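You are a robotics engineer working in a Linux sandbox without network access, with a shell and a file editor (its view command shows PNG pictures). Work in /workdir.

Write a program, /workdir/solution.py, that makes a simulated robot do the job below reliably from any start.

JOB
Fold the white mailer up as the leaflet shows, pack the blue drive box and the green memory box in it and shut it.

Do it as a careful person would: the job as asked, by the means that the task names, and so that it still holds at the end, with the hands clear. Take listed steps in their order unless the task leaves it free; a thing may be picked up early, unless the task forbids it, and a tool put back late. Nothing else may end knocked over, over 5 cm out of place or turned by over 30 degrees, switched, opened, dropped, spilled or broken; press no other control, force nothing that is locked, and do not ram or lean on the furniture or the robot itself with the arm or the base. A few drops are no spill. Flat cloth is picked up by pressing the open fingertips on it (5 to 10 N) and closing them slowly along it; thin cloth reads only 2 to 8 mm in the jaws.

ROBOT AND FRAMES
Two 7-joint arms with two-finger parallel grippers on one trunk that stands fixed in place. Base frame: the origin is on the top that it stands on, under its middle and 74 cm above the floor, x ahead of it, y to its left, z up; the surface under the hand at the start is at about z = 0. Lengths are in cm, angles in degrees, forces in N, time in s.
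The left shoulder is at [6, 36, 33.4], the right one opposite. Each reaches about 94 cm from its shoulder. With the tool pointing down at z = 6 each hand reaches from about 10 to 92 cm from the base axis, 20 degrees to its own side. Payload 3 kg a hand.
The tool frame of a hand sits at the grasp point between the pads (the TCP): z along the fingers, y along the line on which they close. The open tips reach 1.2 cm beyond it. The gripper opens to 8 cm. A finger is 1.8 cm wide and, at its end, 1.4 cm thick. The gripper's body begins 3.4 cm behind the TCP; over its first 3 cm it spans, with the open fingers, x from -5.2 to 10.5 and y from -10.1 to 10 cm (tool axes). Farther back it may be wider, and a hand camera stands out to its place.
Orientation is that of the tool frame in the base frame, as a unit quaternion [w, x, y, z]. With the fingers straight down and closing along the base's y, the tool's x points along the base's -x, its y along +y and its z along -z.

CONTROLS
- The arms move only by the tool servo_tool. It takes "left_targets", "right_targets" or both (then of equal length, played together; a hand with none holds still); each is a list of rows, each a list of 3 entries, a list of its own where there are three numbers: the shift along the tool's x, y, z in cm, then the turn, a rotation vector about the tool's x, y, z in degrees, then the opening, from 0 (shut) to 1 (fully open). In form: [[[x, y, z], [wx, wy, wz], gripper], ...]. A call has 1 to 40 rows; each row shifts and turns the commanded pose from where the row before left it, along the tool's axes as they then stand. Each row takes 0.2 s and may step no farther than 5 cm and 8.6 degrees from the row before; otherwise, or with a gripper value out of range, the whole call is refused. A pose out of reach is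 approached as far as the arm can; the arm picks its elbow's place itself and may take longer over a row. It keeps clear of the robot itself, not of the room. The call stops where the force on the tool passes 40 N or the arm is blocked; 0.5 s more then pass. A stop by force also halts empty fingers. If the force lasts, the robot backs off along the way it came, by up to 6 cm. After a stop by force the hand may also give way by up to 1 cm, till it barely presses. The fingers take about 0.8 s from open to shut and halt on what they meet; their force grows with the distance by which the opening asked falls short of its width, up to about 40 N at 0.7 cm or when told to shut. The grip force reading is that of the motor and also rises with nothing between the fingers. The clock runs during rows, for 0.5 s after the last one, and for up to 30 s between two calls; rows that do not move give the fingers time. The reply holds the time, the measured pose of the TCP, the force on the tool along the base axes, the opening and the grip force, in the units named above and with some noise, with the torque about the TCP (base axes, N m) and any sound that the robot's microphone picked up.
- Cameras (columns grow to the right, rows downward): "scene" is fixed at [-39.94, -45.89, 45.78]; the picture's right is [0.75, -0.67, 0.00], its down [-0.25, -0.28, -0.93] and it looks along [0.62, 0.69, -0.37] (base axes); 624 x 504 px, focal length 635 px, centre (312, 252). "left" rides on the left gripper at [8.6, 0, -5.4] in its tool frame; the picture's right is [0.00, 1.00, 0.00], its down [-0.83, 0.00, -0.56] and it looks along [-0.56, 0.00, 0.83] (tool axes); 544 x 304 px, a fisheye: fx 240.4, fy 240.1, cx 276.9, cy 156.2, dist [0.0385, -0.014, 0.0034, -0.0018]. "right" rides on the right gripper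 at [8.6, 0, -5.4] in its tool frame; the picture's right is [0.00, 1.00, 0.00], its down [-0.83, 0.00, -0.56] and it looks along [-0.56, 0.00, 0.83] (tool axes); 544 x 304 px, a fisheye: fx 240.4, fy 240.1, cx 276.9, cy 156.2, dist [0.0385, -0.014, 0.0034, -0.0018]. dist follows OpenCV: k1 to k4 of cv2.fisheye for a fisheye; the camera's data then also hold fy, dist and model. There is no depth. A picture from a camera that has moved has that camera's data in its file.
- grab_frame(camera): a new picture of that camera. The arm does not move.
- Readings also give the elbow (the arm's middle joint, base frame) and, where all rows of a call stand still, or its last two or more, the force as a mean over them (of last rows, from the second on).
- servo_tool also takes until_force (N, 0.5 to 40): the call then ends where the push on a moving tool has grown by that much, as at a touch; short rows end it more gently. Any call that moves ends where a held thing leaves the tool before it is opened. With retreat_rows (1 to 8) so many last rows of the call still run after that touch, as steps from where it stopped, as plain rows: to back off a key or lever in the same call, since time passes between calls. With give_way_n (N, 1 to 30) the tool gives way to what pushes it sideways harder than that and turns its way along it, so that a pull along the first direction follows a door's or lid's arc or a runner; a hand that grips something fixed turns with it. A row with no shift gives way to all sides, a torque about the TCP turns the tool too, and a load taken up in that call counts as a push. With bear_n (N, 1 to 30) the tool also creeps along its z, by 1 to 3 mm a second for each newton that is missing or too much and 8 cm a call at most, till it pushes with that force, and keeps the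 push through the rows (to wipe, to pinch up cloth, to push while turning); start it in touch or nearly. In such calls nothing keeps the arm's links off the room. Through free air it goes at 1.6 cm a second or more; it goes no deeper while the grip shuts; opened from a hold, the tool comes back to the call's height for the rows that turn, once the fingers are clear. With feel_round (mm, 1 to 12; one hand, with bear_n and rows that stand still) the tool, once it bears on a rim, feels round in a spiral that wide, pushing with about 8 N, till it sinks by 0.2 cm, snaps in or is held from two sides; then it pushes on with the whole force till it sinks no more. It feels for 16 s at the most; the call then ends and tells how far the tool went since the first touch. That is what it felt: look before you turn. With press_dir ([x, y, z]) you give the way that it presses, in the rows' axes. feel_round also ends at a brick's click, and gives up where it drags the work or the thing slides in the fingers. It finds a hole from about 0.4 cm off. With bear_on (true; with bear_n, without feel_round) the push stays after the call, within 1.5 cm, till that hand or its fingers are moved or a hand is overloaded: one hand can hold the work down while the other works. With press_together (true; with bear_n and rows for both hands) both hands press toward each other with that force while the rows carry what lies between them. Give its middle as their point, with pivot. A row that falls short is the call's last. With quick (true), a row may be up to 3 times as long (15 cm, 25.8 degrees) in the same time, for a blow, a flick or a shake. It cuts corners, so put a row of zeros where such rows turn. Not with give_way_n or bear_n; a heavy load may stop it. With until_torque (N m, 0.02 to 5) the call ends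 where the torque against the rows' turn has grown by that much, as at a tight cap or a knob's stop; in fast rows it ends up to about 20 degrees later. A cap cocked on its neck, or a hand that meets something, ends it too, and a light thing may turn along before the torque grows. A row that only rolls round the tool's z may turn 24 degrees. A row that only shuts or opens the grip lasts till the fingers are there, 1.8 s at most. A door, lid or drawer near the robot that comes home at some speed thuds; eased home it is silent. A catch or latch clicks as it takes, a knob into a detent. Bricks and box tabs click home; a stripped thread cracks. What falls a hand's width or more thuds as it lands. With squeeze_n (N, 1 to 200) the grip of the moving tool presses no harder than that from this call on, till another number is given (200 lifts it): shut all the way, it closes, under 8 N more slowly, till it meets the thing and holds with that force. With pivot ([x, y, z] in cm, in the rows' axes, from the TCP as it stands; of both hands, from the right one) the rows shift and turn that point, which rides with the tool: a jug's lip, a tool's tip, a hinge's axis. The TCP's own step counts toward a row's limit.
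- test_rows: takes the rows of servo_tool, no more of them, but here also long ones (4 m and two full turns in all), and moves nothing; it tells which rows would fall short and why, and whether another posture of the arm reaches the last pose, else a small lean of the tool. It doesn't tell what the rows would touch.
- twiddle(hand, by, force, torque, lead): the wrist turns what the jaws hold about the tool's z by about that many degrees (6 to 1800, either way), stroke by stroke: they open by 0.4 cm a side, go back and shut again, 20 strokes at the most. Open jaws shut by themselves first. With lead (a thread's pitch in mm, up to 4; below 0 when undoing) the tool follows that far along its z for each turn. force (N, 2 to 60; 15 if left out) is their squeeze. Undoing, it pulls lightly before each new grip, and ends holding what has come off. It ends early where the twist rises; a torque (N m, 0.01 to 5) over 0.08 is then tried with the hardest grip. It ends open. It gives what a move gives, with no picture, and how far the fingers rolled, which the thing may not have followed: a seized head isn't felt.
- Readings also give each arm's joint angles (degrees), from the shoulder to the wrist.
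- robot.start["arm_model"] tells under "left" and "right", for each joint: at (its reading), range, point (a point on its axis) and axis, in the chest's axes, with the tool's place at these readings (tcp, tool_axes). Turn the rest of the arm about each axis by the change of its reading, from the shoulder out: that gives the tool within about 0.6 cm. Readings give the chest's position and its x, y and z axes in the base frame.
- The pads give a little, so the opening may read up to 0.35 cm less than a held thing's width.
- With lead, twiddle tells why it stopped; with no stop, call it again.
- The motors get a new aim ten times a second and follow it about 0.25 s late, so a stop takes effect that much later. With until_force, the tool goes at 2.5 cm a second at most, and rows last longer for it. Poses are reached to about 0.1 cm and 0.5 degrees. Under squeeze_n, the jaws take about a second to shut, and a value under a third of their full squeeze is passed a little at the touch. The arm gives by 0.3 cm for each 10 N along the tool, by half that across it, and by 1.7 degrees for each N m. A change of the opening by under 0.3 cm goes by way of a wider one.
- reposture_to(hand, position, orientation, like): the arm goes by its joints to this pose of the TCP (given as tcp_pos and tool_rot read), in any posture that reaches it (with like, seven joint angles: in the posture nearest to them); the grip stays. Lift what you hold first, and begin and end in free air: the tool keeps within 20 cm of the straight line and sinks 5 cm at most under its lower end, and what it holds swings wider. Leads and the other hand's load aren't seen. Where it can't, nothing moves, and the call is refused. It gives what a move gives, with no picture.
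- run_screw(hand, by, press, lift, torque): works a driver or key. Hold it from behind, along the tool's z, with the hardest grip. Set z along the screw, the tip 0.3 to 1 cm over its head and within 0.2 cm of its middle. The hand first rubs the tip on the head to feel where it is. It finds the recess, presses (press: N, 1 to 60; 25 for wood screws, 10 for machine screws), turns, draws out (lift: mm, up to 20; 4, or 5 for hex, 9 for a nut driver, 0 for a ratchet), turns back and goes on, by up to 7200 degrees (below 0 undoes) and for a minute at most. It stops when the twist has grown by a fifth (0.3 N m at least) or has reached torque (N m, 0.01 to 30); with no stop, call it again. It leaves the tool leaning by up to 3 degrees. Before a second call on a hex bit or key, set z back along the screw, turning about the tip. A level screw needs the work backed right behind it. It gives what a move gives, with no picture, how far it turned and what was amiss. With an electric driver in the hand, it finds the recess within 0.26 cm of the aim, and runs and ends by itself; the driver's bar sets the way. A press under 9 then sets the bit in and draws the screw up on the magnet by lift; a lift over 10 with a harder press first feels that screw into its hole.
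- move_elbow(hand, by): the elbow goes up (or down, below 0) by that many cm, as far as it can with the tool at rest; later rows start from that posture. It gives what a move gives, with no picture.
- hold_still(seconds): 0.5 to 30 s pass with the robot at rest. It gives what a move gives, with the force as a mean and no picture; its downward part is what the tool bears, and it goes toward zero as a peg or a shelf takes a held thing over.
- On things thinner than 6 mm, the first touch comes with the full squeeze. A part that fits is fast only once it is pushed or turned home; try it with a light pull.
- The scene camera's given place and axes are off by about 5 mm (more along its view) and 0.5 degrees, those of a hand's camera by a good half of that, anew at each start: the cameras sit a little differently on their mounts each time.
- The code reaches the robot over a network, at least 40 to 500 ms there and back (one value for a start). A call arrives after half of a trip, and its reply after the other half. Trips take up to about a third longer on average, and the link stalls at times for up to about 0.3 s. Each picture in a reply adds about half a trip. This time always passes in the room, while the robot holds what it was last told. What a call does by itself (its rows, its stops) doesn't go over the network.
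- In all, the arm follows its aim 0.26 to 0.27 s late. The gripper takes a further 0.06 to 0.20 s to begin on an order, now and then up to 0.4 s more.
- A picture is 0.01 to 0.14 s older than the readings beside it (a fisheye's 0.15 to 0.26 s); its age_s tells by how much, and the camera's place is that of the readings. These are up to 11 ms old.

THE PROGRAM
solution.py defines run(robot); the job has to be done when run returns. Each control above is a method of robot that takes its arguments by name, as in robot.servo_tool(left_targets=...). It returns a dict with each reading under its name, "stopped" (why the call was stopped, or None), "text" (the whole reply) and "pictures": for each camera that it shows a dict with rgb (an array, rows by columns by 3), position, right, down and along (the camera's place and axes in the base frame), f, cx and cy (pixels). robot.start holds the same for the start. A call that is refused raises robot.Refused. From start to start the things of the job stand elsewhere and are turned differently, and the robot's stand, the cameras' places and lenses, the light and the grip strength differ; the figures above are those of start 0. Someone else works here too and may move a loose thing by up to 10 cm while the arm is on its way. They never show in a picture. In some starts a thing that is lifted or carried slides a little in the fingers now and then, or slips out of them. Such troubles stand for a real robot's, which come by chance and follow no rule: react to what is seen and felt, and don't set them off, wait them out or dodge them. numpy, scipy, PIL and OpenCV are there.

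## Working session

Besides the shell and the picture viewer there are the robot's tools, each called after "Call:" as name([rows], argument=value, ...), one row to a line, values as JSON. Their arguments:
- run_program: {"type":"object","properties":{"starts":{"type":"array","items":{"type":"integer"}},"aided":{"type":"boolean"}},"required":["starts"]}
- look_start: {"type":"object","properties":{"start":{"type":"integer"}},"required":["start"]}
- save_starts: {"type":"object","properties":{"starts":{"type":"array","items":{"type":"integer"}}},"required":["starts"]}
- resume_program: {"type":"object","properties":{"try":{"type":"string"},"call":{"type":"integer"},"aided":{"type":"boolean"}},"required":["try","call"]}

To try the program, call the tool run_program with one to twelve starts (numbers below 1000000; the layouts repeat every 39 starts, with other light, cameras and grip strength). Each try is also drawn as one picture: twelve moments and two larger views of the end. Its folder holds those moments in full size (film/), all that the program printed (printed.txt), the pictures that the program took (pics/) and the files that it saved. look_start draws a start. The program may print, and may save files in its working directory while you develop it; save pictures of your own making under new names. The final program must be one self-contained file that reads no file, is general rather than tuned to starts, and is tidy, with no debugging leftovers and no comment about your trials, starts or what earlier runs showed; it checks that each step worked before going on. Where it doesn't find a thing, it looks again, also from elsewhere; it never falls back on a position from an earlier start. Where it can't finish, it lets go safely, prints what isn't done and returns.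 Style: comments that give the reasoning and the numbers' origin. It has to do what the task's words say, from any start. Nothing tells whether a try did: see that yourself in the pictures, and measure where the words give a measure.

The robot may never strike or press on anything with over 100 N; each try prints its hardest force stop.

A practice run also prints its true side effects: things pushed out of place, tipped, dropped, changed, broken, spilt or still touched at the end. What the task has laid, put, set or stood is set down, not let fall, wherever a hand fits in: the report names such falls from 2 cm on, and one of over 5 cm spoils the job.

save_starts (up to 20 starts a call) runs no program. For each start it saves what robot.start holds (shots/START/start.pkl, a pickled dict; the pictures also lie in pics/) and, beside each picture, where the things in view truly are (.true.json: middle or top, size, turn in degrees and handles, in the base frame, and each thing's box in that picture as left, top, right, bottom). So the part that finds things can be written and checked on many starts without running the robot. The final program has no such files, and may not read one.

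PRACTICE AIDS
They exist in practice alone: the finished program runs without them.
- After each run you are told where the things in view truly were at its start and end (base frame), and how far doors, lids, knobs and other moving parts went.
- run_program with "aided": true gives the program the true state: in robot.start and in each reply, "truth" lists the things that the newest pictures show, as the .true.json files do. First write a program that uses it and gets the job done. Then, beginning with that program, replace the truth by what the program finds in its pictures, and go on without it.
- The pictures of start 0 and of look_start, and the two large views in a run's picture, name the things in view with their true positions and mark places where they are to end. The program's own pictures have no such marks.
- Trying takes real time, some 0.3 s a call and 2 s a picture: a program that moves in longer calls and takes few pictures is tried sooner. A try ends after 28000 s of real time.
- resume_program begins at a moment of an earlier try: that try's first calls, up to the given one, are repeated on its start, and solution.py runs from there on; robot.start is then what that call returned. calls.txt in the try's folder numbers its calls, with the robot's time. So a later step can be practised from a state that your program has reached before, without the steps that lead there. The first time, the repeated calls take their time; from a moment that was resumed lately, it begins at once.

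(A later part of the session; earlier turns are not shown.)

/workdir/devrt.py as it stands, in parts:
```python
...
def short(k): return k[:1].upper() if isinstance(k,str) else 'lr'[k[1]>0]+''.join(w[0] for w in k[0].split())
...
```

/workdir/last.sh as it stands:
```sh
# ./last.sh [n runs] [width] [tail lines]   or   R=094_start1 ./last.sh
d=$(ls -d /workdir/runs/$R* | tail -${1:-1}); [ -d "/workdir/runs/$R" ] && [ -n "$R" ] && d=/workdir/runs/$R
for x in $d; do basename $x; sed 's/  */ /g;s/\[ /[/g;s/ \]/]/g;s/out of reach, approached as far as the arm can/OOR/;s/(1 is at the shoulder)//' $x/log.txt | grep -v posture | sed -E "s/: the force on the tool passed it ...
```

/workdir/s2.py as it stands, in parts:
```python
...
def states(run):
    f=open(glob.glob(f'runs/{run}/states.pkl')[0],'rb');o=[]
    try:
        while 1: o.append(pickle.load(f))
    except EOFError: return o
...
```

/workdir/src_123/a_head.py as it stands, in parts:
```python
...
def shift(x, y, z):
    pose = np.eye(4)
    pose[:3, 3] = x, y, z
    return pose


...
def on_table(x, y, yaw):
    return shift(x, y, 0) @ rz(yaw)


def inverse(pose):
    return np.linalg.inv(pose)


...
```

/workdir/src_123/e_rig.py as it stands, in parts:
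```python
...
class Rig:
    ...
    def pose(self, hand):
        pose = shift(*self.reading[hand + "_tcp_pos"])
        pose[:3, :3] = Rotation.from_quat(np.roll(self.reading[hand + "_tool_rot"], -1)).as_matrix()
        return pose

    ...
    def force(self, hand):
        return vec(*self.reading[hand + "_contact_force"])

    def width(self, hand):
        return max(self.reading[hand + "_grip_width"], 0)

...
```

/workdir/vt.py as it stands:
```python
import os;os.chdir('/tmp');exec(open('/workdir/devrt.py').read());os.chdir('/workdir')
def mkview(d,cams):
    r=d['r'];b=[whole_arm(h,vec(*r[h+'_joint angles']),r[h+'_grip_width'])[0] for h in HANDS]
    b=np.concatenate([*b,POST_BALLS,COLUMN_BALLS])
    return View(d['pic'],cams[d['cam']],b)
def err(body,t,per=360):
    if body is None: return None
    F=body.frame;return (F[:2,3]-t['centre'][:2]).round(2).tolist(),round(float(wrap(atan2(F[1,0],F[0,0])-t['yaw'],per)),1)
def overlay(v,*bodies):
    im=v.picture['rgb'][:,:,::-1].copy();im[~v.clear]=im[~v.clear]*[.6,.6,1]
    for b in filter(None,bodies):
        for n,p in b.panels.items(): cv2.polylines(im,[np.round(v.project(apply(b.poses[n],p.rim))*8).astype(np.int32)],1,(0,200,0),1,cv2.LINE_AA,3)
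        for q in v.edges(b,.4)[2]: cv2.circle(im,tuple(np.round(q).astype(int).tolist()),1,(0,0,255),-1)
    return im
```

```bash
cd /workdir && cat s2.py t6.py pv.py; sed -n 215,292p runs/131_start1074/calls.txt 2>/dev/null | cut -c1-200; ls runs/131_start1074 | head -30
```

```text
from vt import *
from plan import things
FA=(0,2,3,4,5,8,18,19,20,22,23,26,27,29,35,38)
def leafpts(s):
    t=things(s).get('mailer leaflet')
    if not t: return np.zeros((0,3))
    g=np.array([(x,-9.65+z*.51,z) for x in np.linspace(-21,21,22) for z in np.linspace(0,26.5,15)])
    return apply(on_table(*t['centre'][:2],t['yaw']),g)
LEAF=np.concatenate([leafpts(s) for s in FA]);BACK=np.array([(-5-z*.51,y,z) for y in range(-38,39,2) for z in range(0,27,2)])
FX=dict(A=cKDTree(LEAF),B=cKDTree(BACK),AB=cKDTree(np.r_[LEAF,BACK]))
b=Bench(None)
def rate(fam,spot,angs,w,stroke,hold=None,full=False):
    b.fixed=FX[fam];S=[Body(BLANK,on_table(*spot),a) for a in angs];b.mailer=S[0]
    pts=np.concatenate([s.points() for s in S]);c=b.fixed.query(pts,distance_upper_bound=5)[0].min();up=pts[pts[:,2]>.6]
    if len(up): c=min(c,gap(np.insert(up,3,0,1),FIXED_BALLS))
    if c<1: return -9
    r=b.plan(S[0].frame,w,stroke,hold,S)[::4]
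    return (round(c,1),*r) if full else round(float(max(min(r[0],c+.5),-8)),1)
def search(name,f,*ranges,top=6):
    t=time.time();R=sorted([(f(*p),*p) for p in product(*ranges)],key=lambda r:-r[0]);print(name,f'{time.time()-t:.0f}s',*[str(r).replace(' ','') for r in R[:top]]);return R
EB={('back ear',1):82,('back ear',-1):82};EF={('front ear',1):82,('front ear',-1):82}
def LK(s): return {('outer',s):90,('top',s):90,('inner',s):90}
BOX={**EB,**EF,**LK(1),**LK(-1),'back':84,'front':84};B45={**EB,'back':45};W45={**B45,**EF,'front':44};W90={**W45,'back':89,'front':89}
def ear(fam,spot,s,end,p,hp,hl,hx,st,hy=7.7):
    w='left' if s*sin(spot[2])>0 else 'right'
    return rate(fam,spot,st,w,fold_ear(s,end,0,p),bear_down(vec(-hx*s,hy*end,.3),attitude(-s,0,hl,hp)))
def wall(fam,spot,w,s,end,p0,p1,st): return rate(fam,spot,[{**st,('back' if end>0 else 'front'):a} for a in(10,45,93)],w,fold_wall(s,end,0,p0,p1))
def parts(h,q,o):
    p,u,l=arm_balls(h,vec(*q));hb=hand_balls(p,8);O=whole_arm(OTHER[h],vec(*o),8)[0];f=lambda a,b:round(float(gap(a,b)[0]),1)
    print(p[0,:3,3],'post u/l/h',f(u,POST_BALLS),f(l,POST_BALLS),f(hb,POST_BALLS),'ped',f(l,FIXED_BALLS[-14:]),f(hb,FIXED_BALLS[-14:]),'self',f(l,u[:,:4]),f(hb,u[:,:4]),'other',f(u,O),f(l,O),f(hb,O),'hand-fore',f(hb[:,:16],l[:,:4]))
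def states(run):
    f=open(glob.glob(f'runs/{run}/states.pkl')[0],'rb');o=[]
    try:
        while 1: o.append(pickle.load(f))
    except EOFError: return o
def job(run,n):
    j=Job(None);Dev.load(j,glob.glob(f'/workdir/runs/{run}/job{n}.pkl')[0]);return j
def why(j,h,q,bodies=None):
    p,u,l=arm_balls(h,q);R=j.room(whole_arm(OTHER[h],j.rest[OTHER[h]],8),bodies);W=np.concatenate([u,l,hand_balls(p)],1);f=lambda a:round(float(np.min(a)),1)
    return dict(joint=f(joint_room(q)),self=f(gap(W[:,11:],u[:,:4])),fix=f(gap(W[:,11:],FIXED_BALLS)),other=f(gap(W,R.other_arm)),leaf=f(R.distance(R.fixed,W)),work=f(R.distance(R.work,W[:,:19])))
def sdbox(p,c,h):
    q=np.abs(p-c)-h;return norm(np.maximum(q,0))+np.minimum(q.max(-1),0)
def hand_sdf(p,w):
    "p in tool frame -> dict part: distances"
    x,y,z=p.T;ay=np.abs(y)-w/2
    o=np.interp(-z,[.5,1,1.5,2.3,3.5],[1.34,1.63,2.03,2.4,2.42]);i=np.interp(-z,[.6,.61,2.1],[0,.4,1.1]);hx=np.interp(-z,[.5,3],[.89,1.07])
    Z=0*z;S=lambda *a:np.stack([Z+v for v in a],1)
    return dict(fin=sdbox(S(x,ay,z),S(0,(o+i)/2,-1.14),S(hx,(o-i)/2,2.36)),
      body=sdbox(p,vec(0,0,-7.2),S(np.interp(-z,[3.4,4.8,10],[1.7,1.95,2.8]),np.interp(-z,[3.4,4.8,10],[9.3,10.1,10.3]),3.75)),
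      black=sdbox(p,vec(-3.6,0,-6),vec(1.6,1.6,1.6)),cam=norm(p-(9.1,0,-6.4))-2,wrist=np.maximum(np.hypot(x,y)-4.6,z+10))
def hgap(way,body,skip=(),top=3,only=None):
    I=inverse(way.pose);R=[]
    for n,p in body.panels.items():
        for k,d in hand_sdf(apply(I@body.poses[n],p.points),way.opening).items():
            if (k,short(n)) not in skip and (only is None or k in only): R.append((round(float(d.min()-p.half),2),k,short(n)))
    return sorted(R)[:top]
def MB(**k):
    N={short(n):n for n in BLANK};N['B']='back';return Body(BLANK,np.eye(4),BOX|{N[a]:v for a,v in k.items()})
def tr(run,a,b_,hs=HANDS):
    "hands in the mailer frame (of the last look) for calls a..b"
    d=glob.glob(f'runs/{run}')[0];jn=max(n for n in (int(os.path.basename(f)[3:-4]) for f in glob.glob(d+'/job*.pkl')) if n<=a)
    j=Job(None);Dev.load(j,f'{d}/job{jn}.pkl');I=inverse(j.mailer.frame);f=open(d+'/states.pkl','rb');R=Rig.__new__(Rig)
    try:
      while 1:
        R.reading=r=pickle.load(f)
        if a<=r['n']<=b_: print(re.sub(r' +',' ',' '.join([str(r['n'])]+[f"{h[0]}{(I@R.pose(h)@shift(0,0,TIP))[:3,3]} F{(R.force(h)@I[:3,:3].T).round().astype(int)} w{R.width(h):.1f}/{r[h+'_grip_force']:.0f}" for h in hs if R.pose(h)[2,3]<28])),(r['stopped'] or '')[:18])
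    except EOFError: pass
def mapim(j,extra=()):
    im=np.full(GRID.shape,40,np.uint8);im[j.table]=(60,60,160);im[j.free]=(200,200,200);im[j.zone]=im[j.zone]*(1,.8,.6)
    for c,b_ in j.boxes.items(): im[footprint(b_.points(),0)]=(255,0,0) if c=='blue' else (0,160,0)
    im[footprint(j.mailer.points(),0)]=255;im=cv2.resize(im,None,fx=4,fy=4,interpolation=0);P=lambda x,y:(int((y+75.5)*4),int((x+30.5)*4))
    for y in(36,-36):
        for r in(10,24,30): cv2.circle(im,P(6,y),r*4,(0,0,0))
    cv2.circle(im,P(0,0),20,(0,0,0))
    for x,y,c in extra: cv2.circle(im,P(x,y),2,c,-1)
    return im[::-1,::-1]
def views(j,run,ns):
    o=[]
    for n in ns:
        v=mkview(pickle.load(open(f'runs/{run}/pic{n:03d}.pkl','rb')),j.cameras);v.unhidden&=sample(np.float32(j.free),(v.ground-GRID[0,0])[...,1::-1])>.9;v.clear&=v.unhidden;o.append(v.classify())
    return o
from s2 import *
def lock(run,side=1,full=True):
    S=states(run);R=Rig.__new__(Rig);on=0;o=[]
    for r in S:
        T={t['name']:t for t in r.get('truth',[])}
        ang={SH[n[13:]]:t['now'] for n,t in T.items() if 'now' in t and n.startswith('white')}
        if 'white mailer' not in T or ('inner',side) not in ang: continue
        if ang['inner',side]>55 and on<14:
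            t=T['white mailer'];I=inverse(on_table(*t['centre'][:2],t['yaw']));R.reading=r;h='left' if side==1 else 'right'
            o.append(' '.join(map(str,(r['n'],np.array2string((I@R.pose(h)@shift(0,0,TIP))[:3,3],precision=2),(R.force(h)@I[:3,:3].T).round(),f'w{R.width(h):.2f}',' '.join(f'{short(k)}{ang.get(k,0):.1f}' for k in ['back',('outer',side),('top',side),('inner',side)]),r['text'].count('click'),(r['stopped'] or '')[:10]))));on+=1
            if 'click' in r['text'] and on<13: on=13
    print(run,side,*o,sep='\n')
if __name__=='__main__':
  for s in (1022,1023,1024,1027,1029): lock(f'114_start{s}')
"python3 pv.py run:n run:n ... -> /tmp/a.png"
import sys,pickle,os
from PIL import Image
if os.path.exists('/tmp/a.png'): os.remove('/tmp/a.png')
A=[a.split(':') for a in sys.argv[1:]];A=[(r,int(n)) for r,ns in A for n in ns.split(',')]
im=Image.new('RGB',(544*min(len(A),2),304*((len(A)+1)//2)))
for k,(r,n) in enumerate(A): im.paste(Image.fromarray(pickle.load(open(f'/workdir/runs/{r}/pic{n:03d}.pkl','rb'))['pic']['rgb']),(k%2*544,k//2*304))
im.save('/tmp/a.png')
215 537.0 s servo_tool
216 541.6 s servo_tool
217 543.5 s reposture_to
218 544.8 s reposture_to
219 544.9 s grab_frame
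220 548.5 s reposture_to
221 549.8 s reposture_to
222 553.5 s reposture_to
223 556.5 s servo_tool
224 557.8 s servo_tool
225 561.0 s servo_tool
226 563.6 s servo_tool
227 572.2 s servo_tool
228 575.4 s servo_tool
229 577.5 s servo_tool
230 578.7 s servo_tool
231 579.8 s servo_tool
232 582.6 s reposture_to
233 584.5 s reposture_to
234 587.1 s reposture_to
235 587.1 s grab_frame
236 592.4 s reposture_to
237 594.2 s reposture_to
238 597.1 s reposture_to
239 600.3 s servo_tool
240 601.5 s servo_tool
241 602.3 s servo_tool
242 611.1 s servo_tool
243 613.5 s servo_tool
244 616.3 s servo_tool
245 617.9 s servo_tool
246 621.5 s servo_tool
247 622.7 s servo_tool
248 624.0 s servo_tool
249 625.4 s servo_tool
250 627.8 s servo_tool
251 629.2 s servo_tool
252 630.7 s servo_tool
253 631.7 s servo_tool
254 634.7 s servo_tool
255 635.7 s servo_tool
256 639.3 s servo_tool
257 640.5 s servo_tool
258 641.8 s servo_tool
259 643.2 s servo_tool
260 644.6 s servo_tool
261 646.0 s servo_tool
262 647.5 s servo_tool
263 648.9 s servo_tool
264 649.7 s servo_tool
265 651.8 s servo_tool
266 653.0 s servo_tool
267 654.1 s servo_tool
268 657.0 s servo_tool
269 658.6 s servo_tool
270 662.2 s servo_tool
271 663.4 s servo_tool
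272 664.6 s servo_tool
273 665.6 s servo_tool
274 666.9 s servo_tool
275 668.3 s servo_tool
276 669.7 s servo_tool
277 671.1 s servo_tool
278 672.5 s servo_tool
279 673.5 s servo_tool
280 675.0 s servo_tool
281 676.6 s servo_tool
282 677.6 s servo_tool
283 679.0 s servo_tool
284 680.6 s servo_tool
285 684.0 s reposture_to
286 687.3 s reposture_to
287 688.8 s reposture_to
288 688.9 s grab_frame
289 691.0 s reposture_to
290 694.1 s reposture_to
291 698.4 s reposture_to
292 701.6 s servo_tool
calls.txt
film
film.png
job102.pkl
job109.pkl
job122.pkl
job129.pkl
job135.pkl
job140.pkl
job156.pkl
job166.pkl
job17.pkl
job174.pkl
job189.pkl
job212.pkl
job219.pkl
job235.pkl
job288.pkl
job326.pkl
job364.pkl
job416.pkl
job457.pkl
job73.pkl
job87.pkl
log.txt
pic005.pkl
pic007.pkl
pic010.pkl
pic012.pkl
pic014.pkl
```

```bash
cd /workdir && cat > t8.py <<'E'
from s2 import *
def trace(run,a,b,side):
    S=states(run);R=Rig.__new__(Rig)
    for r in S:
        if not a<=r['n']<=b: continue
        T={t['name']:t for t in r.get('truth',[])}
        ang={SH[n[13:]]:t['now'] for n,t in T.items() if 'now' in t and n.startswith('white')}
        if 'white mailer' not in T: print(r['n'],'no truth');continue
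        t=T['white mailer'];I=inverse(on_table(*t['centre'][:2],t['yaw']));R.reading=r;h='left' if side==1 else 'right';o=OTHER[h]
        print(r['n'],np.array2string((I@R.pose(h)@shift(0,0,TIP))[:3,3],precision=2),(R.force(h)@I[:3,:3].T).round(),f'w{R.width(h):.2f}/{r[h+"_grip_force"]:.0f}','|',np.array2string((I@R.pose(o)@shift(0,0,TIP))[:3,3],precision=1),(R.force(o)@I[:3,:3].T).round(),' '.join(f'{short(k)}{ang.get(k,0):.0f}' for k in ['back','front',('back ear',side),('front ear',side),('outer',side),('top',side),('inner',side)]),'z%.1f'%t['centre'][2],'yaw%.1f'%t['yaw'],r['text'].count('click'),(r['stopped'] or '')[:10])
if __name__=='__main__':
    import sys
    trace(sys.argv[1],*map(int,sys.argv[2:]))
E
python3 t8.py 131_start1074 222 266 -1; R=131_start1070 ./last.sh 1 150 | tail -42
```

```text
222 [-22.91  -0.24   4.29] [ 0. -0.  1.] w0.32/0 | [ 6.4 -6.2  8.4] [-1. -0.  0.] B0 F84 lbe76 lfe76 lo0 lt-0 li0 z0.2 yaw108.0 0 
223 [-22.85   0.03   4.28] [-0.  0.  0.] w0.32/0 | [ 6.3 -5.9  3.9] [ 1. -0.  1.] B84 F84 lbe76 lfe76 lo0 lt-0 li0 z0.2 yaw109.0 0 
224 [-22.85   0.04   4.28] [-0.  1. -0.] w0.32/0 | [ 6.3 -5.9  3.9] [ 1. -1. 10.] B84 F84 lbe76 lfe76 lo0 lt-0 li0 z0.2 yaw109.0 0 
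225 [-22.65  -0.08   0.26] [-4. -1.  7.] w0.00/18 | [ 6.3 -5.9  3.9] [-0. -1.  5.] B84 F84 lbe76 lfe76 lo0 lt-0 li0 z0.2 yaw109.0 0 
226 [-22.24  -0.41   0.3 ] [-14.   1.   5.] w0.00/18 | [ 6.5 -5.7  3.9] [ 5. -2.  6.] B84 F84 lbe76 lfe76 lo0 lt0 li0 z0.2 yaw108.0 0 
227 [-15.4   -0.47  10.87] [-0.  0. -1.] w0.00/18 | [ 6.3 -5.8  3.9] [ 2. -0.  6.] B0 F84 lbe76 lfe76 lo6 lt6 li-1 z0.2 yaw108.0 0 
228 [-23.2   -0.43  10.88] [ 1. -0.  0.] w0.00/18 | [ 6.4 -5.8  3.9] [ 2. -1.  8.] B84 F84 lbe0 lfe0 lo0 lt6 li-1 z0.2 yaw108.0 0 
229 [-23.19  -0.41  10.87] [-0. -0. -0.] w0.00/18 | [ 6.4 -5.8  3.9] [ 0.  0. -1.] B84 F84 lbe0 lfe0 lo0 lt6 li-1 z0.2 yaw108.0 0 
230 [-23.19  -0.41  10.87] [-0.  0. -0.] w0.00/18 | [ 6.4 -5.9  4.6] [-0. -0. -1.] B84 F84 lbe0 lfe0 lo0 lt6 li-1 z0.2 yaw108.0 0 
231 [-23.19  -0.39  10.86] [-1. -0.  0.] w0.00/18 | [ 6.4 -6.5  8.3] [-0. -1. -1.] B84 F84 lbe0 lfe0 lo0 lt6 li-1 z0.2 yaw108.0 0 
232 [-23.19  -0.41  10.87] [ 0.  1. -0.] w0.00/18 | [ 13.2 -23.4  25.1] [ 0. -1.  0.] B84 F84 lbe76 lfe76 lo6 lt6 li-1 z0.2 yaw108.0 0 
233 [-23.17  -0.42  10.87] [ 0. -1.  0.] w0.00/18 | [ 35.3 -18.3  35.7] [-0. -0. -1.] B84 F84 lbe76 lfe76 lo6 lt6 li-1 z0.2 yaw108.0 0 
234 [-3.11  2.   26.73] [-0.  1. -0.] w0.00/18 | [ 35.3 -18.3  35.7] [ 1. -0.  1.] B84 F84 lbe76 lfe76 lo0 lt0 li0 z0.2 yaw108.0 0 
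236 [-23.75  -0.61   8.29] [-1. -1.  0.] w0.00/18 | [ 35.3 -18.3  35.7] [ 1.  0. -1.] B84 F84 lbe76 lfe76 lo6 lt6 li-1 z0.2 yaw108.0 0 
237 [-23.77  -0.6    8.29] [ 0. -1. -0.] w0.00/19 | [ 21.1 -32.2  29.4] [-1. -0. -0.] B84 F84 lbe76 lfe76 lo6 lt6 li-1 z0.2 yaw108.0 0 
238 [-23.74  -0.61   8.29] [ 1. -0.  0.] w0.00/19 | [ 6.3 -6.4  8.5] [ 0.  0. -0.] B84 F84 lbe0 lfe0 lo6 lt6 li-1 z0.2 yaw108.0 0 
239 [-23.82  -0.48   8.29] [-0. -0.  1.] w0.00/18 | [ 6.2 -5.8  4.1] [-0.  0.  0.] B84 F84 lbe0 lfe0 lo6 lt6 li-1 z0.2 yaw108.0 0 
240 [-23.81  -0.48   8.29] [ 1. -0.  0.] w0.00/18 | [ 6.3 -5.8  4.1] [-1. -0.  7.] B84 F84 lbe0 lfe0 lo6 lt6 li-1 z0.2 yaw108.0 0 
241 [-23.82  -0.48   8.29] [-1. -0.  1.] w0.00/18 | [ 6.3 -5.8  4.1] [-1. -1. 15.] B84 F84 lbe0 lfe0 lo6 lt6 li-1 z0.2 yaw108.0 0 
242 [-7.73 -0.39  5.8 ] [ 1.  1. -0.] w5.01/0 | [ 6.3 -5.8  4.1] [-1. -0. 14.] B84 F84 lbe76 lfe76 lo6 lt6 li0 z0.2 yaw108.0 0 
243 [-7.13 -0.47  2.3 ] [0. 1. 0.] w4.20/0 | [ 6.3 -5.8  4.1] [-0. -0. 13.] B84 F84 lbe76 lfe83 lo6 lt6 li0 z0.2 yaw108.0 0 
244 [-8.49 -0.45  2.39] [-1.  0. -1.] w0.26/23 | [ 6.3 -5.9  4.1] [ 0. -1. 12.] B84 F84 lbe76 lfe90 lo6 lt6 li-1 z0.2 yaw108.0 0 
245 [-8.49 -0.43  2.39] [0. 1. 0.] w1.17/0 | [ 6.3 -5.8  4.1] [-0.  1. 14.] B84 F84 lbe76 lfe85 lo6 lt6 li-1 z0.2 yaw108.0 0 
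246 [-8.47 -0.49  1.85] [-0.  1. 14.] w0.29/9 | [ 6.3 -5.8  4.1] [ 0.  2. 13.] B84 F84 lbe76 lfe90 lo6 lt6 li-1 z0.2 yaw108.0 0 
247 [-8.42 -0.52  1.58] [-2.  2. 13.] w0.29/10 | [ 6.3 -5.7  4.1] [-0.  3. 14.] B84 F84 lbe76 lfe91 lo6 lt6 li-1 z0.2 yaw108.0 0 
248 [-8.44 -0.53  1.25] [-0.  0. 12.] w0.29/9 | [ 6.3 -5.7  4.1] [-0.  4. 13.] B84 F85 lbe76 lfe90 lo6 lt6 li-1 z0.2 yaw108.0 0 
249 [-8.48 -0.57  0.89] [-1.  2. 14.] w0.29/10 | [ 6.3 -5.8  4.1] [-0.  2. 12.] B84 F85 lbe76 lfe90 lo6 lt6 li-1 z0.2 yaw108.0 0 
250 [-8.46 -0.44  0.52] [-1.  1.  1.] w1.19/0 | [ 6.3 -5.8  4.1] [ 1. -0. 11.] B84 F84 lbe76 lfe85 lo6 lt6 li-1 z0.2 yaw108.0 0 
251 [-8.43 -0.47  0.48] [-1.  3. 10.] w1.20/0 | [ 6.3 -5.8  4.1] [-0. -1. 14.] B84 F84 lbe76 lfe85 lo6 lt6 li-1 z0.2 yaw108.0 0 
252 [-8.43 -0.48  0.44] [-1.  4. 19.] w1.20/0 | [ 6.3 -5.8  4.1] [ 0.  1. 12.] B84 F84 lbe76 lfe85 lo5 lt6 li-1 z0.2 yaw108.0 0 
253 [-8.42 -0.48  0.41] [-3.  6. 25.] w1.21/1 | [ 6.3 -5.8  4.1] [ 1.  2. 14.] B84 F84 lbe76 lfe85 lo4 lt6 li-1 z0.2 yaw108.0 0 
254 [-8.43 -0.37  2.35] [-1.  1. -0.] w0.26/23 | [ 6.3 -5.8  4.1] [ 2. -1. 17.] B84 F84 lbe76 lfe90 lo6 lt6 li-1 z0.2 yaw108.0 0 
255 [-8.46 -0.48  2.27] [ 0. -1. -0.] w1.17/0 | [ 6.3 -5.9  4.1] [ 0. -1. 12.] B84 F84 lbe76 lfe85 lo6 lt6 li-1 z0.2 yaw108.0 0 
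256 [-8.38 -0.51  1.79] [-1.  1. 14.] w0.29/10 | [ 6.3 -5.8  4.1] [ 1.  2. 12.] B84 F85 lbe76 lfe91 lo6 lt6 li-1 z0.2 yaw108.0 0 
257 [-8.46 -0.52  1.55] [-1. -1. 12.] w0.29/10 | [ 6.3 -5.8  4.1] [ 0.  2. 13.] B84 F85 lbe76 lfe90 lo6 lt6 li-1 z0.2 yaw108.0 0 
258 [-8.48 -0.52  1.32] [ 0. -1. 11.] w0.29/10 | [ 6.3 -5.7  4.1] [ 1.  2. 14.] B84 F85 lbe76 lfe90 lo6 lt6 li-1 z0.2 yaw108.0 0 
259 [-8.51 -0.51  0.93] [ 1.  1. 10.] w0.29/11 | [ 6.3 -5.8  4.1] [-0.  3. 13.] B84 F85 lbe76 lfe90 lo6 lt6 li-1 z0.2 yaw108.0 0 
260 [-8.53 -0.57  1.37] [0. 0. 1.] w1.17/0 | [ 6.3 -5.9  4.1] [-0. -2. 13.] B84 F84 lbe76 lfe84 lo6 lt6 li-1 z0.2 yaw108.0 0 
261 [-8.52 -0.45  0.88] [-1. -1. -0.] w1.17/0 | [ 6.3 -5.9  4.1] [-0. -1. 13.] B84 F84 lbe76 lfe84 lo6 lt6 li-1 z0.2 yaw108.0 0 
262 [-8.53 -0.46  0.52] [-1. -1. -1.] w1.17/0 | [ 6.3 -5.9  4.1] [ 1. -2. 14.] B84 F84 lbe76 lfe84 lo6 lt6 li-1 z0.2 yaw108.0 0 
263 [-8.5  -0.49  0.48] [-2.  4. 12.] w1.18/1 | [ 6.3 -5.9  4.1] [ 1. -0. 13.] B84 F84 lbe76 lfe85 lo6 lt6 li-1 z0.2 yaw108.0 0 
264 [-8.5  -0.57  2.3 ] [ 0. -0.  0.] w1.17/0 | [ 6.3 -5.9  4. ] [-1.  0. 11.] B84 F84 lbe76 lfe85 lo6 lt6 li-1 z0.2 yaw108.0 0 
265 [-8.5  -0.56  2.27] [-0. -0.  0.] w1.17/0 | [ 6.3 -5.9  4. ] [-0.  0. -1.] B84 F84 lbe76 lfe85 lo6 lt6 li-1 z0.2 yaw108.0 0 
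266 [-8.5  -0.56  2.27] [ 0. -1.  0.] w1.17/0 | [ 6.3 -5.8  4.5] [-0.  1. -1.] B84 F84 lbe76 lfe85 lo6 lt6 li-1 z0.2 yaw108.0 0 
109 t278 R2.9 see [27.1 -2.9 100.] lfe83 | true [0.1 -0.3 0.] 
116 t297 L2.9 see [31.7 -3. 109.7] | 
122 t320 L2.4 see [31.7 -3.1 109.5] B44 | 
127 t335 L2.9 see [30.2 -3.2 101.] | 
143 t380 L1.3 see [30.5 -3.4 101.2] rfe85 | true [0.3 0. 0.8] 
150 t408 L2.9 see [30. -3.5 100.9] F42 | 
157 t426 L2.9 see [30. -9.9 99.5] | 
 164>> stopped in row 2 (right hand) at 40 N
172 t469 L2.7 see [29.9 -10.1 99.6] | 
! again 172 lifting a side
186 t511 L2.7 see [29.8 -10.1 99.9] ro13 | rt5 ro9
! 214 rolling a side over: the left hand met nothing where it should
224 t611 L2.8 l22:1.03 l24:0.67 l22:0.85 see [29.5 -9.9 100.] B47 | rt5 lfe74 F54 ro7 lbe77
! again 224 rolling a side over
! 252 rolling a side over: the left hand met nothing where it should
262 t697 L2.8 l22:0.88 l24:0.82 l22:0.93 see [29.2 -9.9 100.8] | rt5 lfe71 F54 ro6 lbe74
! again 262 rolling a side over
! 291 rolling a side over: the left hand met nothing where it should
300 t784 L2.8 l22:1.02 l24:0.92 l22:0.86 see [29. -9.6 101.8] | true [0.2 -0.3 0.2] rt6 lfe70 F54 ro6 lbe71
! again 300 rolling a side over
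! 327 rolling a side over: the left hand met nothing where it should
337 t871 L2.8 l22:0.88 l24:0.80 l22:0.90 see [28.5 -9.4 103.4] | true [0.1 -0.3 -0.4] rt13 lfe69 F54 rbe79 ro6 lbe70
! again 337 rolling a side over
 356>> heard: click, click
364 t942 L2.1 l22:0.31 see [27.9 -9.4 100.4] F84 B84 L6 ro90 rt90 ri90 | ri99 rt80 lfe71 L-0 B88 lbe71
370 t957 L2.7 see [27. 4.7 94.7] | true [0.3 0.1 0.3] ri99 rt80 lfe71 L-0 B88 lbe71
389 t1006 R2.6 r15:0.39 see [26.7 4.9 94.4] lo27 | true [0.2 -0.3 -0.4] ri99 rt80 lo21 lt7
 401>> heard: click, click
412 t1063 R1.5 r22:0.48 see [26.5 4.8 94.4] lo90 lt90 li90 | true [0.3 -0.3 0.6] ri99 rt80 lt82 li97
412 <transfer green L1.6 tilt0 [36. 27. -92.] [27. 5. 94.]
423 t1094 L2.7 see [26.5 4.9 94.6] | true [0.2 -0.3 0.4] ri99 rt80 lt82 li97
423 <transfer blue R2.5 tilt15 [22. -57. 116.] [33. -19. 0.]
433 <transfer blue R1.7 tilt0 [33. -19. -0.] [27. 5. 95.]
443 t1182 R2.8 R2.7 see [26.9 5.1 95.] | ri99 rt80 lt82 li97
451 t1202 L2.8 see [27.6 9.6 119.4] | true [0.1 -0.3 0.6] ri99 rt80 lt82 li97
466 t1246 R2.0 see [27.7 9.8 118.9] L3 lw93 | ri99 rt80 lt82 li97 L-1
473 t1268 L2.6 see [27.6 -10.3 59.2] | true [0.3 0. 0.8] ri99 rt80 lt82 li97 L-1
487 t1311 L2.3 see [28.1 -10. 58.7] rw93 | ri99 rt81 lt82 li97 L-1
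499 t1352 R2.6 see [27.5 -10. 59.] L5 T24 | ri98 rt81 lt82 li97 L1
516 t1417 R2.0 see [27.6 -10.2 59.3] B91 L93 T84 | true [0.3 -0. -0.3] lt81 li98 T90 L89
521 t1446 see [27.6 -10.2 59.3] | true [0.3 -0.1 -0.3] lt81 li98 T90 L89
END B91>91 L89>89 T90>90 rt87 lt81
```

```bash
cd /workdir && cat > t9.py <<'E'
from s2 import *
import sys
for d in sorted(glob.glob('runs/1[0-9][0-9]_start1???')):
    if not os.path.exists(d+'/states.pkl'): continue
    try: S=states(d[5:])
    except Exception as e: print(d,e);continue
    R=Rig.__new__(Rig);out=[]
    for side in (1,-1):
        h='left' if side==1 else 'right';rows=[]
        for r in S:
            T={t['name']:t for t in r.get('truth',[])}
            if 'white mailer' not in T: continue
            ang={SH[n[13:]]:t['now'] for n,t in T.items() if 'now' in t and n.startswith('white')}
            t=T['white mailer'];I=inverse(on_table(*t['centre'][:2],t['yaw']));R.reading=r
            rows.append((r['n'],(I@R.pose(h)@shift(0,0,TIP))[:3,3]*(side,1,1),R.force(h)@I[:3,:3].T*(side,1,1),ang))
        for k,(n,p,f,ang) in enumerate(rows):
            if k and abs(p[0]-15.3)<1 and abs(p[2]-10.9)<.6 and rows[k-1][1][2]<.6:
                later=[a for _,_,_,a in rows[k+1:k+12] if ('outer',side) in a and ('top',side) in a]
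                a=later[-1] if later else {}
                later=[a for _,_,_,a in rows[k+1:k+8] if ('outer',side) in a and ('top',side) in a]
                a=later[-1] if later else a
                q,g=rows[k-1][1:3]
                out.append(f"{side:+d} n{n} x{q[0]:.2f} z{q[2]:.2f} F{g[0]:.0f},{g[2]:.0f} end{p[0]:.2f} o{a.get(('outer',side),-1):.0f} t{a.get(('top',side),-1):.0f}")
    if out: print(d[5:],' | '.join(out))
E
python3 t9.py > /tmp/lift.txt; wc -l /tmp/lift.txt; tail -62 /tmp/lift.txt
```

```text
75 /tmp/lift.txt
106_start1021 +1 n154 x22.25 z0.31 F16,8 end15.53 o23 t5 | -1 n195 x22.43 z0.29 F15,12 end15.67 o21 t6
113_start1021 -1 n231 x22.33 z0.30 F14,12 end15.57 o21 t6
114_start1018 +1 n164 x22.35 z0.28 F17,15 end15.55 o23 t5
114_start1022 +1 n168 x22.33 z0.28 F15,9 end15.54 o15 t4 | -1 n226 x22.29 z0.29 F13,9 end15.63 o22 t5
114_start1023 +1 n149 x22.42 z0.24 F16,12 end15.43 o22 t6 | -1 n186 x22.33 z0.28 F13,8 end15.54 o24 t4
114_start1024 +1 n155 x22.32 z0.28 F15,13 end15.34 o21 t7 | -1 n200 x22.39 z0.29 F13,10 end15.54 o23 t3
114_start1025 +1 n153 x22.39 z0.28 F13,10 end15.65 o23 t5 | -1 n199 x22.32 z0.28 F14,9 end15.27 o21 t8
114_start1026 +1 n146 x22.42 z0.28 F16,12 end15.63 o22 t6 | -1 n194 x22.37 z0.30 F14,10 end15.71 o22 t4
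114_start1027 +1 n153 x22.30 z0.28 F18,14 end15.44 o22 t8 | -1 n199 x22.33 z0.29 F14,7 end15.40 o2 t2 | -1 n219 x22.50 z0.30 F15,11 end15.41 o24 t4
114_start1028 +1 n143 x22.34 z0.28 F15,8 end15.41 o22 t7 | -1 n180 x22.34 z0.28 F12,8 end15.57 o22 t4
114_start1029 +1 n144 x22.36 z0.30 F15,10 end15.55 o24 t5 | -1 n192 x22.42 z0.28 F14,12 end15.59 o5 t0 | -1 n209 x22.52 z0.27 F17,12 end15.55 o25 t2
114_start1030 +1 n176 x22.38 z0.29 F14,9 end15.49 o15 t4 | -1 n227 x22.28 z0.28 F15,7 end15.50 o22 t6
114_start1031 +1 n144 x22.36 z0.30 F15,12 end15.44 o24 t2 | -1 n189 x22.32 z0.29 F14,8 end15.33 o21 t9
114_start1032 +1 n175 x22.38 z0.27 F13,9 end15.52 o22 t7 | -1 n236 x22.42 z0.26 F15,15 end15.66 o22 t3
115_start1018 -1 n230 x22.36 z0.29 F13,8 end15.51 o22 t5
121_start1033 +1 n155 x22.50 z0.28 F12,11 end15.69 o22 t0 | -1 n199 x22.29 z0.28 F14,9 end15.42 o22 t7
121_start1034 +1 n193 x22.44 z0.30 F12,11 end15.62 o23 t3 | -1 n242 x22.32 z0.28 F16,10 end15.35 o22 t6
121_start1035 +1 n144 x22.41 z0.27 F18,15 end15.42 o20 t8 | -1 n193 x22.36 z0.30 F12,12 end15.74 o22 t2
121_start1036 +1 n178 x22.34 z0.28 F13,9 end15.57 o23 t3 | -1 n229 x22.36 z0.28 F13,9 end15.47 o22 t6
121_start1037 +1 n196 x22.40 z0.26 F12,13 end15.62 o22 t6 | -1 n246 x22.44 z0.28 F16,13 end15.37 o22 t7
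121_start1038 +1 n170 x22.31 z0.29 F15,10 end15.50 o23 t6 | -1 n218 x22.31 z0.28 F15,9 end15.49 o22 t6
121_start1039 +1 n159 x22.33 z0.29 F14,9 end15.53 o23 t4 | -1 n204 x22.39 z0.28 F15,12 end15.73 o24 t2
121_start1040 +1 n157 x22.55 z0.30 F12,12 end15.76 o22 t4 | -1 n198 x22.30 z0.28 F13,12 end15.60 o23 t2
121_start1041 +1 n163 x22.40 z0.27 F15,13 end15.75 o23 t3 | -1 n211 x22.41 z0.27 F17,12 end15.41 o22 t6
121_start1042 +1 n171 x22.32 z0.30 F13,7 end15.37 o22 t8 | -1 n214 x22.34 z0.28 F15,14 end15.61 o23 t5
121_start1043 +1 n182 x22.42 z0.31 F15,14 end15.72 o22 t3 | -1 n226 x22.31 z0.31 F15,8 end15.57 o21 t5
121_start1044 +1 n143 x22.41 z0.30 F14,10 end15.67 o22 t5 | -1 n187 x22.39 z0.29 F13,11 end15.73 o22 t2
123_start1045 +1 n135 x22.36 z0.26 F15,12 end15.46 o22 t6 | -1 n182 x22.30 z0.29 F15,9 end15.43 o23 t5
123_start1047 +1 n165 x22.33 z0.28 F18,14 end15.53 o23 t5 | -1 n210 x22.38 z0.28 F13,12 end15.65 o23 t0
123_start1048 +1 n130 x22.36 z0.29 F14,8 end15.44 o22 t6 | -1 n178 x22.37 z0.27 F14,8 end15.70 o22 t3
123_start1049 +1 n164 x22.36 z0.27 F15,16 end15.56 o22 t7 | -1 n212 x22.35 z0.28 F13,11 end15.64 o23 t2
123_start1050 +1 n154 x22.36 z0.28 F15,11 end15.65 o22 t5 | -1 n197 x22.33 z0.27 F13,8 end15.59 o22 t4
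123_start1051 +1 n158 x22.33 z0.28 F17,13 end15.57 o21 t6 | -1 n205 x22.37 z0.28 F15,13 end15.42 o21 t6
123_start1052 +1 n183 x22.33 z0.29 F13,7 end15.60 o22 t3 | -1 n232 x22.36 z0.27 F12,12 end15.51 o4 t2 | -1 n252 x22.50 z0.30 F15,11 end15.56 o25 t4
123_start1053 +1 n189 x22.55 z0.28 F14,16 end15.64 o21 t6 | -1 n247 x22.40 z0.28 F16,12 end15.43 o22 t8
123_start1054 +1 n135 x22.42 z0.28 F16,11 end15.66 o20 t6 | -1 n178 x22.34 z0.27 F16,11 end15.61 o23 t4
123_start1055 +1 n219 x22.31 z0.28 F18,14 end15.44 o21 t8 | -1 n277 x22.36 z0.30 F15,8 end15.45 o20 t8
123_start1056 +1 n162 x22.51 z0.28 F12,11 end15.72 o23 t3 | -1 n208 x22.32 z0.27 F13,8 end15.45 o21 t7
124_start1057 +1 n161 x22.37 z0.28 F15,15 end15.62 o22 t5 | -1 n216 x22.44 z0.28 F12,12 end15.65 o23 t1
124_start1058 +1 n178 x22.34 z0.29 F15,14 end15.56 o21 t6 | -1 n226 x22.39 z0.27 F13,11 end15.65 o22 t4
124_start1059 +1 n154 x22.37 z0.28 F19,15 end15.54 o22 t6 | -1 n199 x22.27 z0.30 F13,7 end15.49 o21 t7
124_start1060 +1 n163 x22.40 z0.29 F13,12 end15.73 o23 t1 | -1 n210 x22.34 z0.28 F12,12 end15.39 o22 t7
124_start1061 +1 n176 x22.36 z0.28 F15,9 end15.60 o16 t5 | -1 n233 x22.32 z0.29 F12,10 end15.45 o22 t6
124_start1062 +1 n153 x22.34 z0.27 F12,9 end15.41 o23 t5 | -1 n189 x22.35 z0.30 F13,6 end15.47 o22 t6
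124_start1063 +1 n158 x22.36 z0.27 F15,12 end15.57 o22 t6 | -1 n201 x22.31 z0.28 F13,8 end15.68 o23 t0
124_start1064 +1 n146 x22.36 z0.29 F14,10 end15.45 o21 t7 | -1 n196 x22.38 z0.28 F13,13 end15.54 o22 t6
124_start1065 +1 n148 x22.43 z0.29 F14,11 end15.61 o21 t5 | -1 n192 x22.34 z0.25 F16,12 end15.36 o22 t7
124_start1066 +1 n178 x22.39 z0.29 F16,9 end15.57 o23 t4 | -1 n223 x22.26 z0.30 F14,7 end15.38 o23 t6
124_start1067 +1 n143 x22.32 z0.27 F14,12 end15.43 o23 t5 | -1 n181 x22.30 z0.31 F15,7 end15.39 o20 t8
124_start1068 +1 n147 x22.31 z0.28 F14,10 end15.53 o23 t2 | -1 n193 x22.39 z0.29 F13,11 end15.70 o21 t5
131_start1069 +1 n161 x22.33 z0.28 F13,9 end15.55 o16 t3 | -1 n207 x22.34 z0.30 F13,8 end15.59 o23 t3
131_start1070 +1 n166 x22.46 z0.34 F1,-0 end15.65 o0 t0 | +1 n180 x22.30 z0.27 F17,11 end15.34 o9 t5 | -1 n381 x22.41 z0.27 F17,16 end15.51 o21 t7
131_start1071 +1 n159 x22.41 z0.28 F13,8 end15.61 o22 t7 | -1 n208 x22.31 z0.29 F13,9 end15.67 o22 t5
131_start1072 +1 n155 x22.42 z0.30 F12,8 end15.70 o24 t2 | -1 n198 x22.43 z0.29 F12,10 end15.61 o22 t6
131_start1073 +1 n175 x22.39 z0.28 F14,12 end15.59 o22 t6 | -1 n225 x22.32 z0.29 F14,10 end15.45 o20 t9
131_start1074 +1 n183 x22.40 z0.25 F14,13 end15.81 o23 t0 | -1 n227 x22.24 z0.30 F14,5 end15.40 o6 t6
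131_start1075 +1 n169 x22.35 z0.29 F13,10 end15.59 o23 t3 | -1 n216 x22.28 z0.26 F13,10 end15.26 o22 t8
131_start1076 +1 n166 x22.35 z0.29 F14,10 end15.63 o22 t5 | -1 n212 x22.40 z0.27 F12,8 end15.68 o23 t4
131_start1077 +1 n155 x22.36 z0.28 F16,13 end15.56 o23 t5 | -1 n199 x22.32 z0.31 F12,5 end15.57 o24 t2
131_start1078 +1 n155 x22.44 z0.28 F17,14 end15.58 o22 t5 | -1 n198 x22.34 z0.30 F16,9 end15.37 o20 t8
131_start1079 +1 n164 x22.53 z0.28 F12,13 end15.72 o14 t2 | -1 n207 x22.30 z0.26 F16,10 end15.57 o22 t5
131_start1080 +1 n182 x22.36 z0.29 F17,14 end15.55 o21 t6 | -1 n231 x22.37 z0.28 F16,10 end15.52 o21 t7
```

```bash
cd /workdir && cat src/h_bench.py; python3 pv.py 131_start1074:235,189 131_start1070:186,389
```

```text
# ---------------------------------------------------------------- working at the table

def camera_over(x, y, z, yaw):
    """The tool's pose with its camera here, looking straight down."""
    return shift(x, y, z) @ rz(yaw + 90) @ rx(180) @ inverse(CAMERA_MOUNT)


def poses_of(frame, stroke):
    return [frame @ way.pose for way in stroke]


class Plan(NamedTuple):
    rating: float  # the least room that the arms have on their way
    frame: np.ndarray = None
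    hand: str = None
    stroke: list = None
    hold: list = None
    starts: dict = None  # for each hand, one or more postures to begin in


def best_of(plans, enough=2):
    """The first plan that has room enough, or else the best."""
    best = Plan(-np.inf)
    for plan in plans:
        best = max(best, plan, key=lambda p: p[0])
        if best[0] > enough:
            break
    return best


class Bench:
    """What is known of the table and the things on it, and moves that keep clear of them."""

    def __init__(self, rig):
        self.rig, self.cameras = rig, {hand: Camera() for hand in HANDS}
        self.mailer, self.boxes = None, {}
        self.table = self.free = None            # cells of GRID
        self.fixed = cKDTree(GRID.reshape(-1, 3) + (0, 0, 20))  # till it has looked, it stays high
        self.shunned = {hand: [] for hand in HANDS}  # postures to which no way was found
        self.in_stroke = None                    # the hand whose stroke has not come to its end
        self.rest, self.surveys = {}, 0
        for hand in HANDS:
            choices = postures(hand, camera_over(27, 44 * SIDE[hand], 46, 0))
            self.rest[hand] = choices[np.abs(choices[:, [2, 4]]).sum(1).argmin()]

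    # ------------------------------------------------------------ planning

    def room(self, other_arm, bodies=None):
        bodies = bodies or [body for body in (self.mailer, *self.boxes.values()) if body]
        points = np.concatenate([np.zeros((1, 3))] + [body.points() for body in bodies])
        return Room(self.fixed, points, other_arm)

    def tracks(self, hand, poses, bodies=None):
        """Rated ways along the poses while the other arm rests."""
        resting = whole_arm(OTHER[hand], self.rest[OTHER[hand]], 8)
        return rated_tracks(hand, self.room(resting, bodies), poses, self.shunned[hand])

    def plan(self, frame, hand, stroke, hold=None, bodies=None):
        """The best postures for a stroke, during which the other hand may keep up a hold."""
        works, ratings = self.tracks(hand, poses_of(frame, stroke), bodies)
        best = Plan(-np.inf, frame, hand, stroke, hold)
        if len(works) and not hold:
            good = ratings >= min(ratings[0] - 0.3, 1.6)
            return best._replace(rating=ratings[0], starts={hand: works[good, 0]})
        if len(works):
            holder = OTHER[hand]
            holds, hold_ratings = self.tracks(holder, poses_of(frame, hold), bodies)
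            for track, rating in zip(works, ratings):
                if rating <= best.rating or not len(holds):
                    break
                swept = whole_arm(hand, track[::2]).reshape(-1, 4)
                apart = np.minimum(gap(whole_arm(holder, holds[:, -1]), swept),
                                   gap(whole_arm(holder, holds[:, 0]), whole_arm(hand, track[0])))
                both = np.minimum(np.minimum(apart, rating), hold_ratings)
                if both.max() > best.rating:
                    starts = {hand: track[0], holder: holds[both.argmax(), 0]}
                    best = best._replace(rating=both.max(), starts=starts)
        return best

    # ------------------------------------------------------------ moving

    def is_resting(self, hand):
        return np.abs(self.rig.joints(hand) - self.rest[hand]).max() < 10

    def route(self, hand, joints, roundabout):
        """A way to the nearest of these postures, or else to the first."""
        room, now = self.room(self.rig.balls(OTHER[hand])), self.rig.joints(hand)
        joints = np.atleast_2d(joints)
        routes = [Route(hand, room, now, joints[k], self.rig.width(hand))
                  for k in dict.fromkeys((norm(joints - now).argmin(), 0))
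                  if gap(whole_arm(hand, joints[k]), room.other_arm)[0] > -0.5]
        ways = (route.search(margin, count, roundabout)
                for margin, count in ((2.5, 100), (1.5, 250), (0.6, 400)) for route in routes)
        return next(filter(None, ways), None)

    def try_travel(self, hand, joints):
        """The robot refuses a leg now and then; another route is then drawn."""
        for refusals in range(4):
            corners = self.route(hand, joints, refusals > 0)
            if not corners or all(self.rig.reposture(hand, corner) for corner in corners):
                return bool(corners)
        return False

    def travel(self, hand, joints):
        other = OTHER[hand]
        if not (self.try_travel(hand, joints)
                or self.try_travel(other, self.rest[other]) and self.try_travel(hand, joints)):
            self.shunned[hand].append(np.atleast_2d(joints)[0])
            raise Mishap("the %s arm found no free way" % hand)

    def retire(self, hand):
        if not self.is_resting(hand):
            self.travel(hand, self.rest[hand])

    def take_places(self, plan):
        if plan.rating < -0.5:
            raise Mishap("the arms have no room for the stroke")
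        if not plan.hold:
            self.retire(OTHER[plan.hand])
        for hand in sorted(plan.starts, key=self.is_resting):
            self.travel(hand, plan.starts[hand])

    def carry_out(self, plan):
        def end_hold():
            """Gently: a grip opens before it rises, and a press rises with the jaws as they are."""
            if plan.hold[-1].opening == 0:
                rig.play(holder, [rig.aim[holder]._replace(opening=plan.hold[0].opening)] * 3)
            rig.nudge(holder, (0, 0, 0.8), 0.3)
            rig.play(holder, [Way(plan.frame @ plan.hold[0].pose, rig.aim[holder].opening)])

        rig, holder = self.rig, OTHER[plan.hand]
        self.take_places(plan)
        self.in_stroke = plan.hand
        if plan.hold:
            rig.perform(holder, plan.frame, plan.hold)
        rig.perform(plan.hand, plan.frame, plan.stroke, end_hold)
        self.in_stroke = None
        if plan.hold:
            end_hold()
            self.retire(holder)

    def back_off(self):
        """Let go of whatever is held and rise clear of it, the holding hand last."""
        for hand in sorted(HANDS, key=lambda hand: hand != self.in_stroke):
            if self.rig.pose(hand)[2, 3] < 22:
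                opening = min(self.rig.width(hand) + 1.5, 8)
                self.rig.play(hand, [Way(self.rig.pose(hand), opening)] * 2)
                self.rig.nudge(hand, (0, 0, 2), 0.5)
                self.rig.nudge(hand, -5 * self.rig.pose(hand)[:3, 2])

    # ------------------------------------------------------------ looking

    def snap(self, hand):
        balls = np.concatenate([self.rig.balls(hand), self.rig.balls(OTHER[hand]), POST_BALLS, COLUMN_BALLS])
        view = View(self.rig.picture(hand), self.cameras[hand], balls)
        if self.free is not None:  # an outline tells nothing unless the table is behind it
            view.unhidden &= sample(np.float32(self.free), (view.ground - GRID[0, 0])[..., 1::-1]) > 0.9
            view.clear &= view.unhidden
            view.classify()
        return view

    def view(self, hand, poses):
        """Take a picture from whichever of these poses is the easiest to get to."""
        choices = []
        for pose in poses:
            tracks, ratings = self.tracks(hand, [pose])
            way = np.abs(tracks[:, 0] - self.rig.joints(hand)).max(1)
            choices += zip(ratings - way / 200, tracks[:, 0])
        self.retire(OTHER[hand])
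        self.travel(hand, max(choices, key=lambda choice: choice[0])[1])
        return self.snap(hand)

    def view_over(self, x, y, aside=0):
        """Look down on a point from 37 cm.  Glossy print glares when seen from straight above, so
        the camera may stand aside, with the point in the half of the picture free of fingers."""
        hand = min(HANDS, key=lambda h: 36 * self.is_resting(h) - SIDE[h] * y)
        return self.view(hand, [camera_over(max(x + aside * cos(yaw), 17), y + aside * sin(yaw), 37, yaw)
                                for yaw in range(-90, 91, 45)])

    def survey(self):
        """Look over the whole table with both hands, each time from other places."""
        views = []
        dx, dy, dz = ((0, 0, 0), (6, 8, 4), (10, -6, 8))[self.surveys % 3]
        self.surveys += 1
        for hand in HANDS:
            self.retire(hand)
        for hand in HANDS:
            self.retire(OTHER[hand])
            views.append(self.snap(hand))
            for x, y, yaw in ((16, 16, 0), (20, 0, -90)):
                pose = camera_over(x + dx, (y + dy) * SIDE[hand], 36 + dz, yaw * SIDE[hand])
                views.append(self.view(hand, [pose]))
        return views

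    def get_acquainted(self):
        views = self.survey()
        for camera in self.cameras.values():
            learn_table(camera, views)
        for view in views:
            view.classify()
        mailer, seen = calibrate(find_blank(views), views, self.cameras.values())
        self.table, bare = find_table(views)
        within_reach = self.table & (np.abs(GRID[..., 0] - 20) < 27)
        boxes = {colour: find_box(colour, views, mailer, [], within_reach) for colour in BOXES}
        if seen < 0.7 or None in boxes.values():
            raise Mishap("the mailer and the two boxes were not all seen")
        self.mailer, self.boxes = mailer, boxes
        known = footprint(np.concatenate([body.points() for body in (mailer, *boxes.values())]), 2)
        others = self.table & plan_view(views, lambda view: view.thing)[1] & ~bare & ~known
        others &= ~footprint(FIXED_BALLS, 11)
        others = cv2.morphologyEx(others.astype(np.uint8), cv2.MORPH_OPEN, disc(2)) > 0
        self.free = self.table & ~others
        self.fixed = cKDTree(obstacle_points(others))

    def spot_box(self, colour, views, radius, glimpse=False):
        """Look for a box near where it was.  A glimpse counts only if it shows the whole box,
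        lying flat."""
        old = self.boxes[colour]
        others = [box for box in self.boxes.values() if box is not old]
        near = norm((GRID - old.frame[:3, 3])[..., :2]) < radius
        box = find_box(colour, views, self.mailer, others, self.free & near, old.frame[2, 3])
        if not box and views[0].shows(old.frame[:3, 3], 4):  # glare hides its print, but not its outline
            box, seen = refine(lambda values: old.moved(*values), (1, 1, 6), views)
            box = box if seen > 0.8 else None
        if not box or glimpse and not (box.panels is BOXES[colour] and views[0].shows(box.frame[:3, 3], 7)):
            return False
        self.boxes[colour] = box
        return True

    def look(self, states=({},), unsure=(), skipped_box=None):
        """See where the mailer is, and which of these folded states it is in."""
        x, y, _ = apply(self.mailer.frame, (0, 1, 0))
        views, guesses = [], [self.mailer.folded(angles) for angles in states]
        if any(guess.angles["lid"] > 25 for guess in guesses):  # only from the side does a lid show ajar
            side, hand = (1, "left") if y < 0 else (-1, "right")
            slant = self.mailer.frame @ shift(0, 0, RIM) @ ry(55 * side)
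            views.append(self.view(hand, [slant @ camera_over(0, 0, 28, yaw) for yaw in (0, 90, 180, 270)]))
        for dx, dy in ((0, 0), (6, 10), (6, -10)):
            views.append(self.view_over(x + dx, y + dy))
            if dy > 0:  # the first look has failed, so somebody may have moved it
                steps = list(product(range(-12, 13, 4), range(-12, 13, 4), range(-40, 41, 20)))
                guesses = [max((guess.moved(*step) for step in steps),
                               key=lambda body: agreement(views, body)) for guess in guesses]
            mailer, seen = fit_mailer(guesses, views, unsure if dy >= 0 else list(BLANK)[1:])
            if seen > 0.7:
                self.mailer = mailer
                for colour in sorted(self.boxes.keys() - {skipped_box}):
                    self.spot_box(colour, views, 13, glimpse=True)
                return views
        raise Mishap("the mailer does not look as it should")
```

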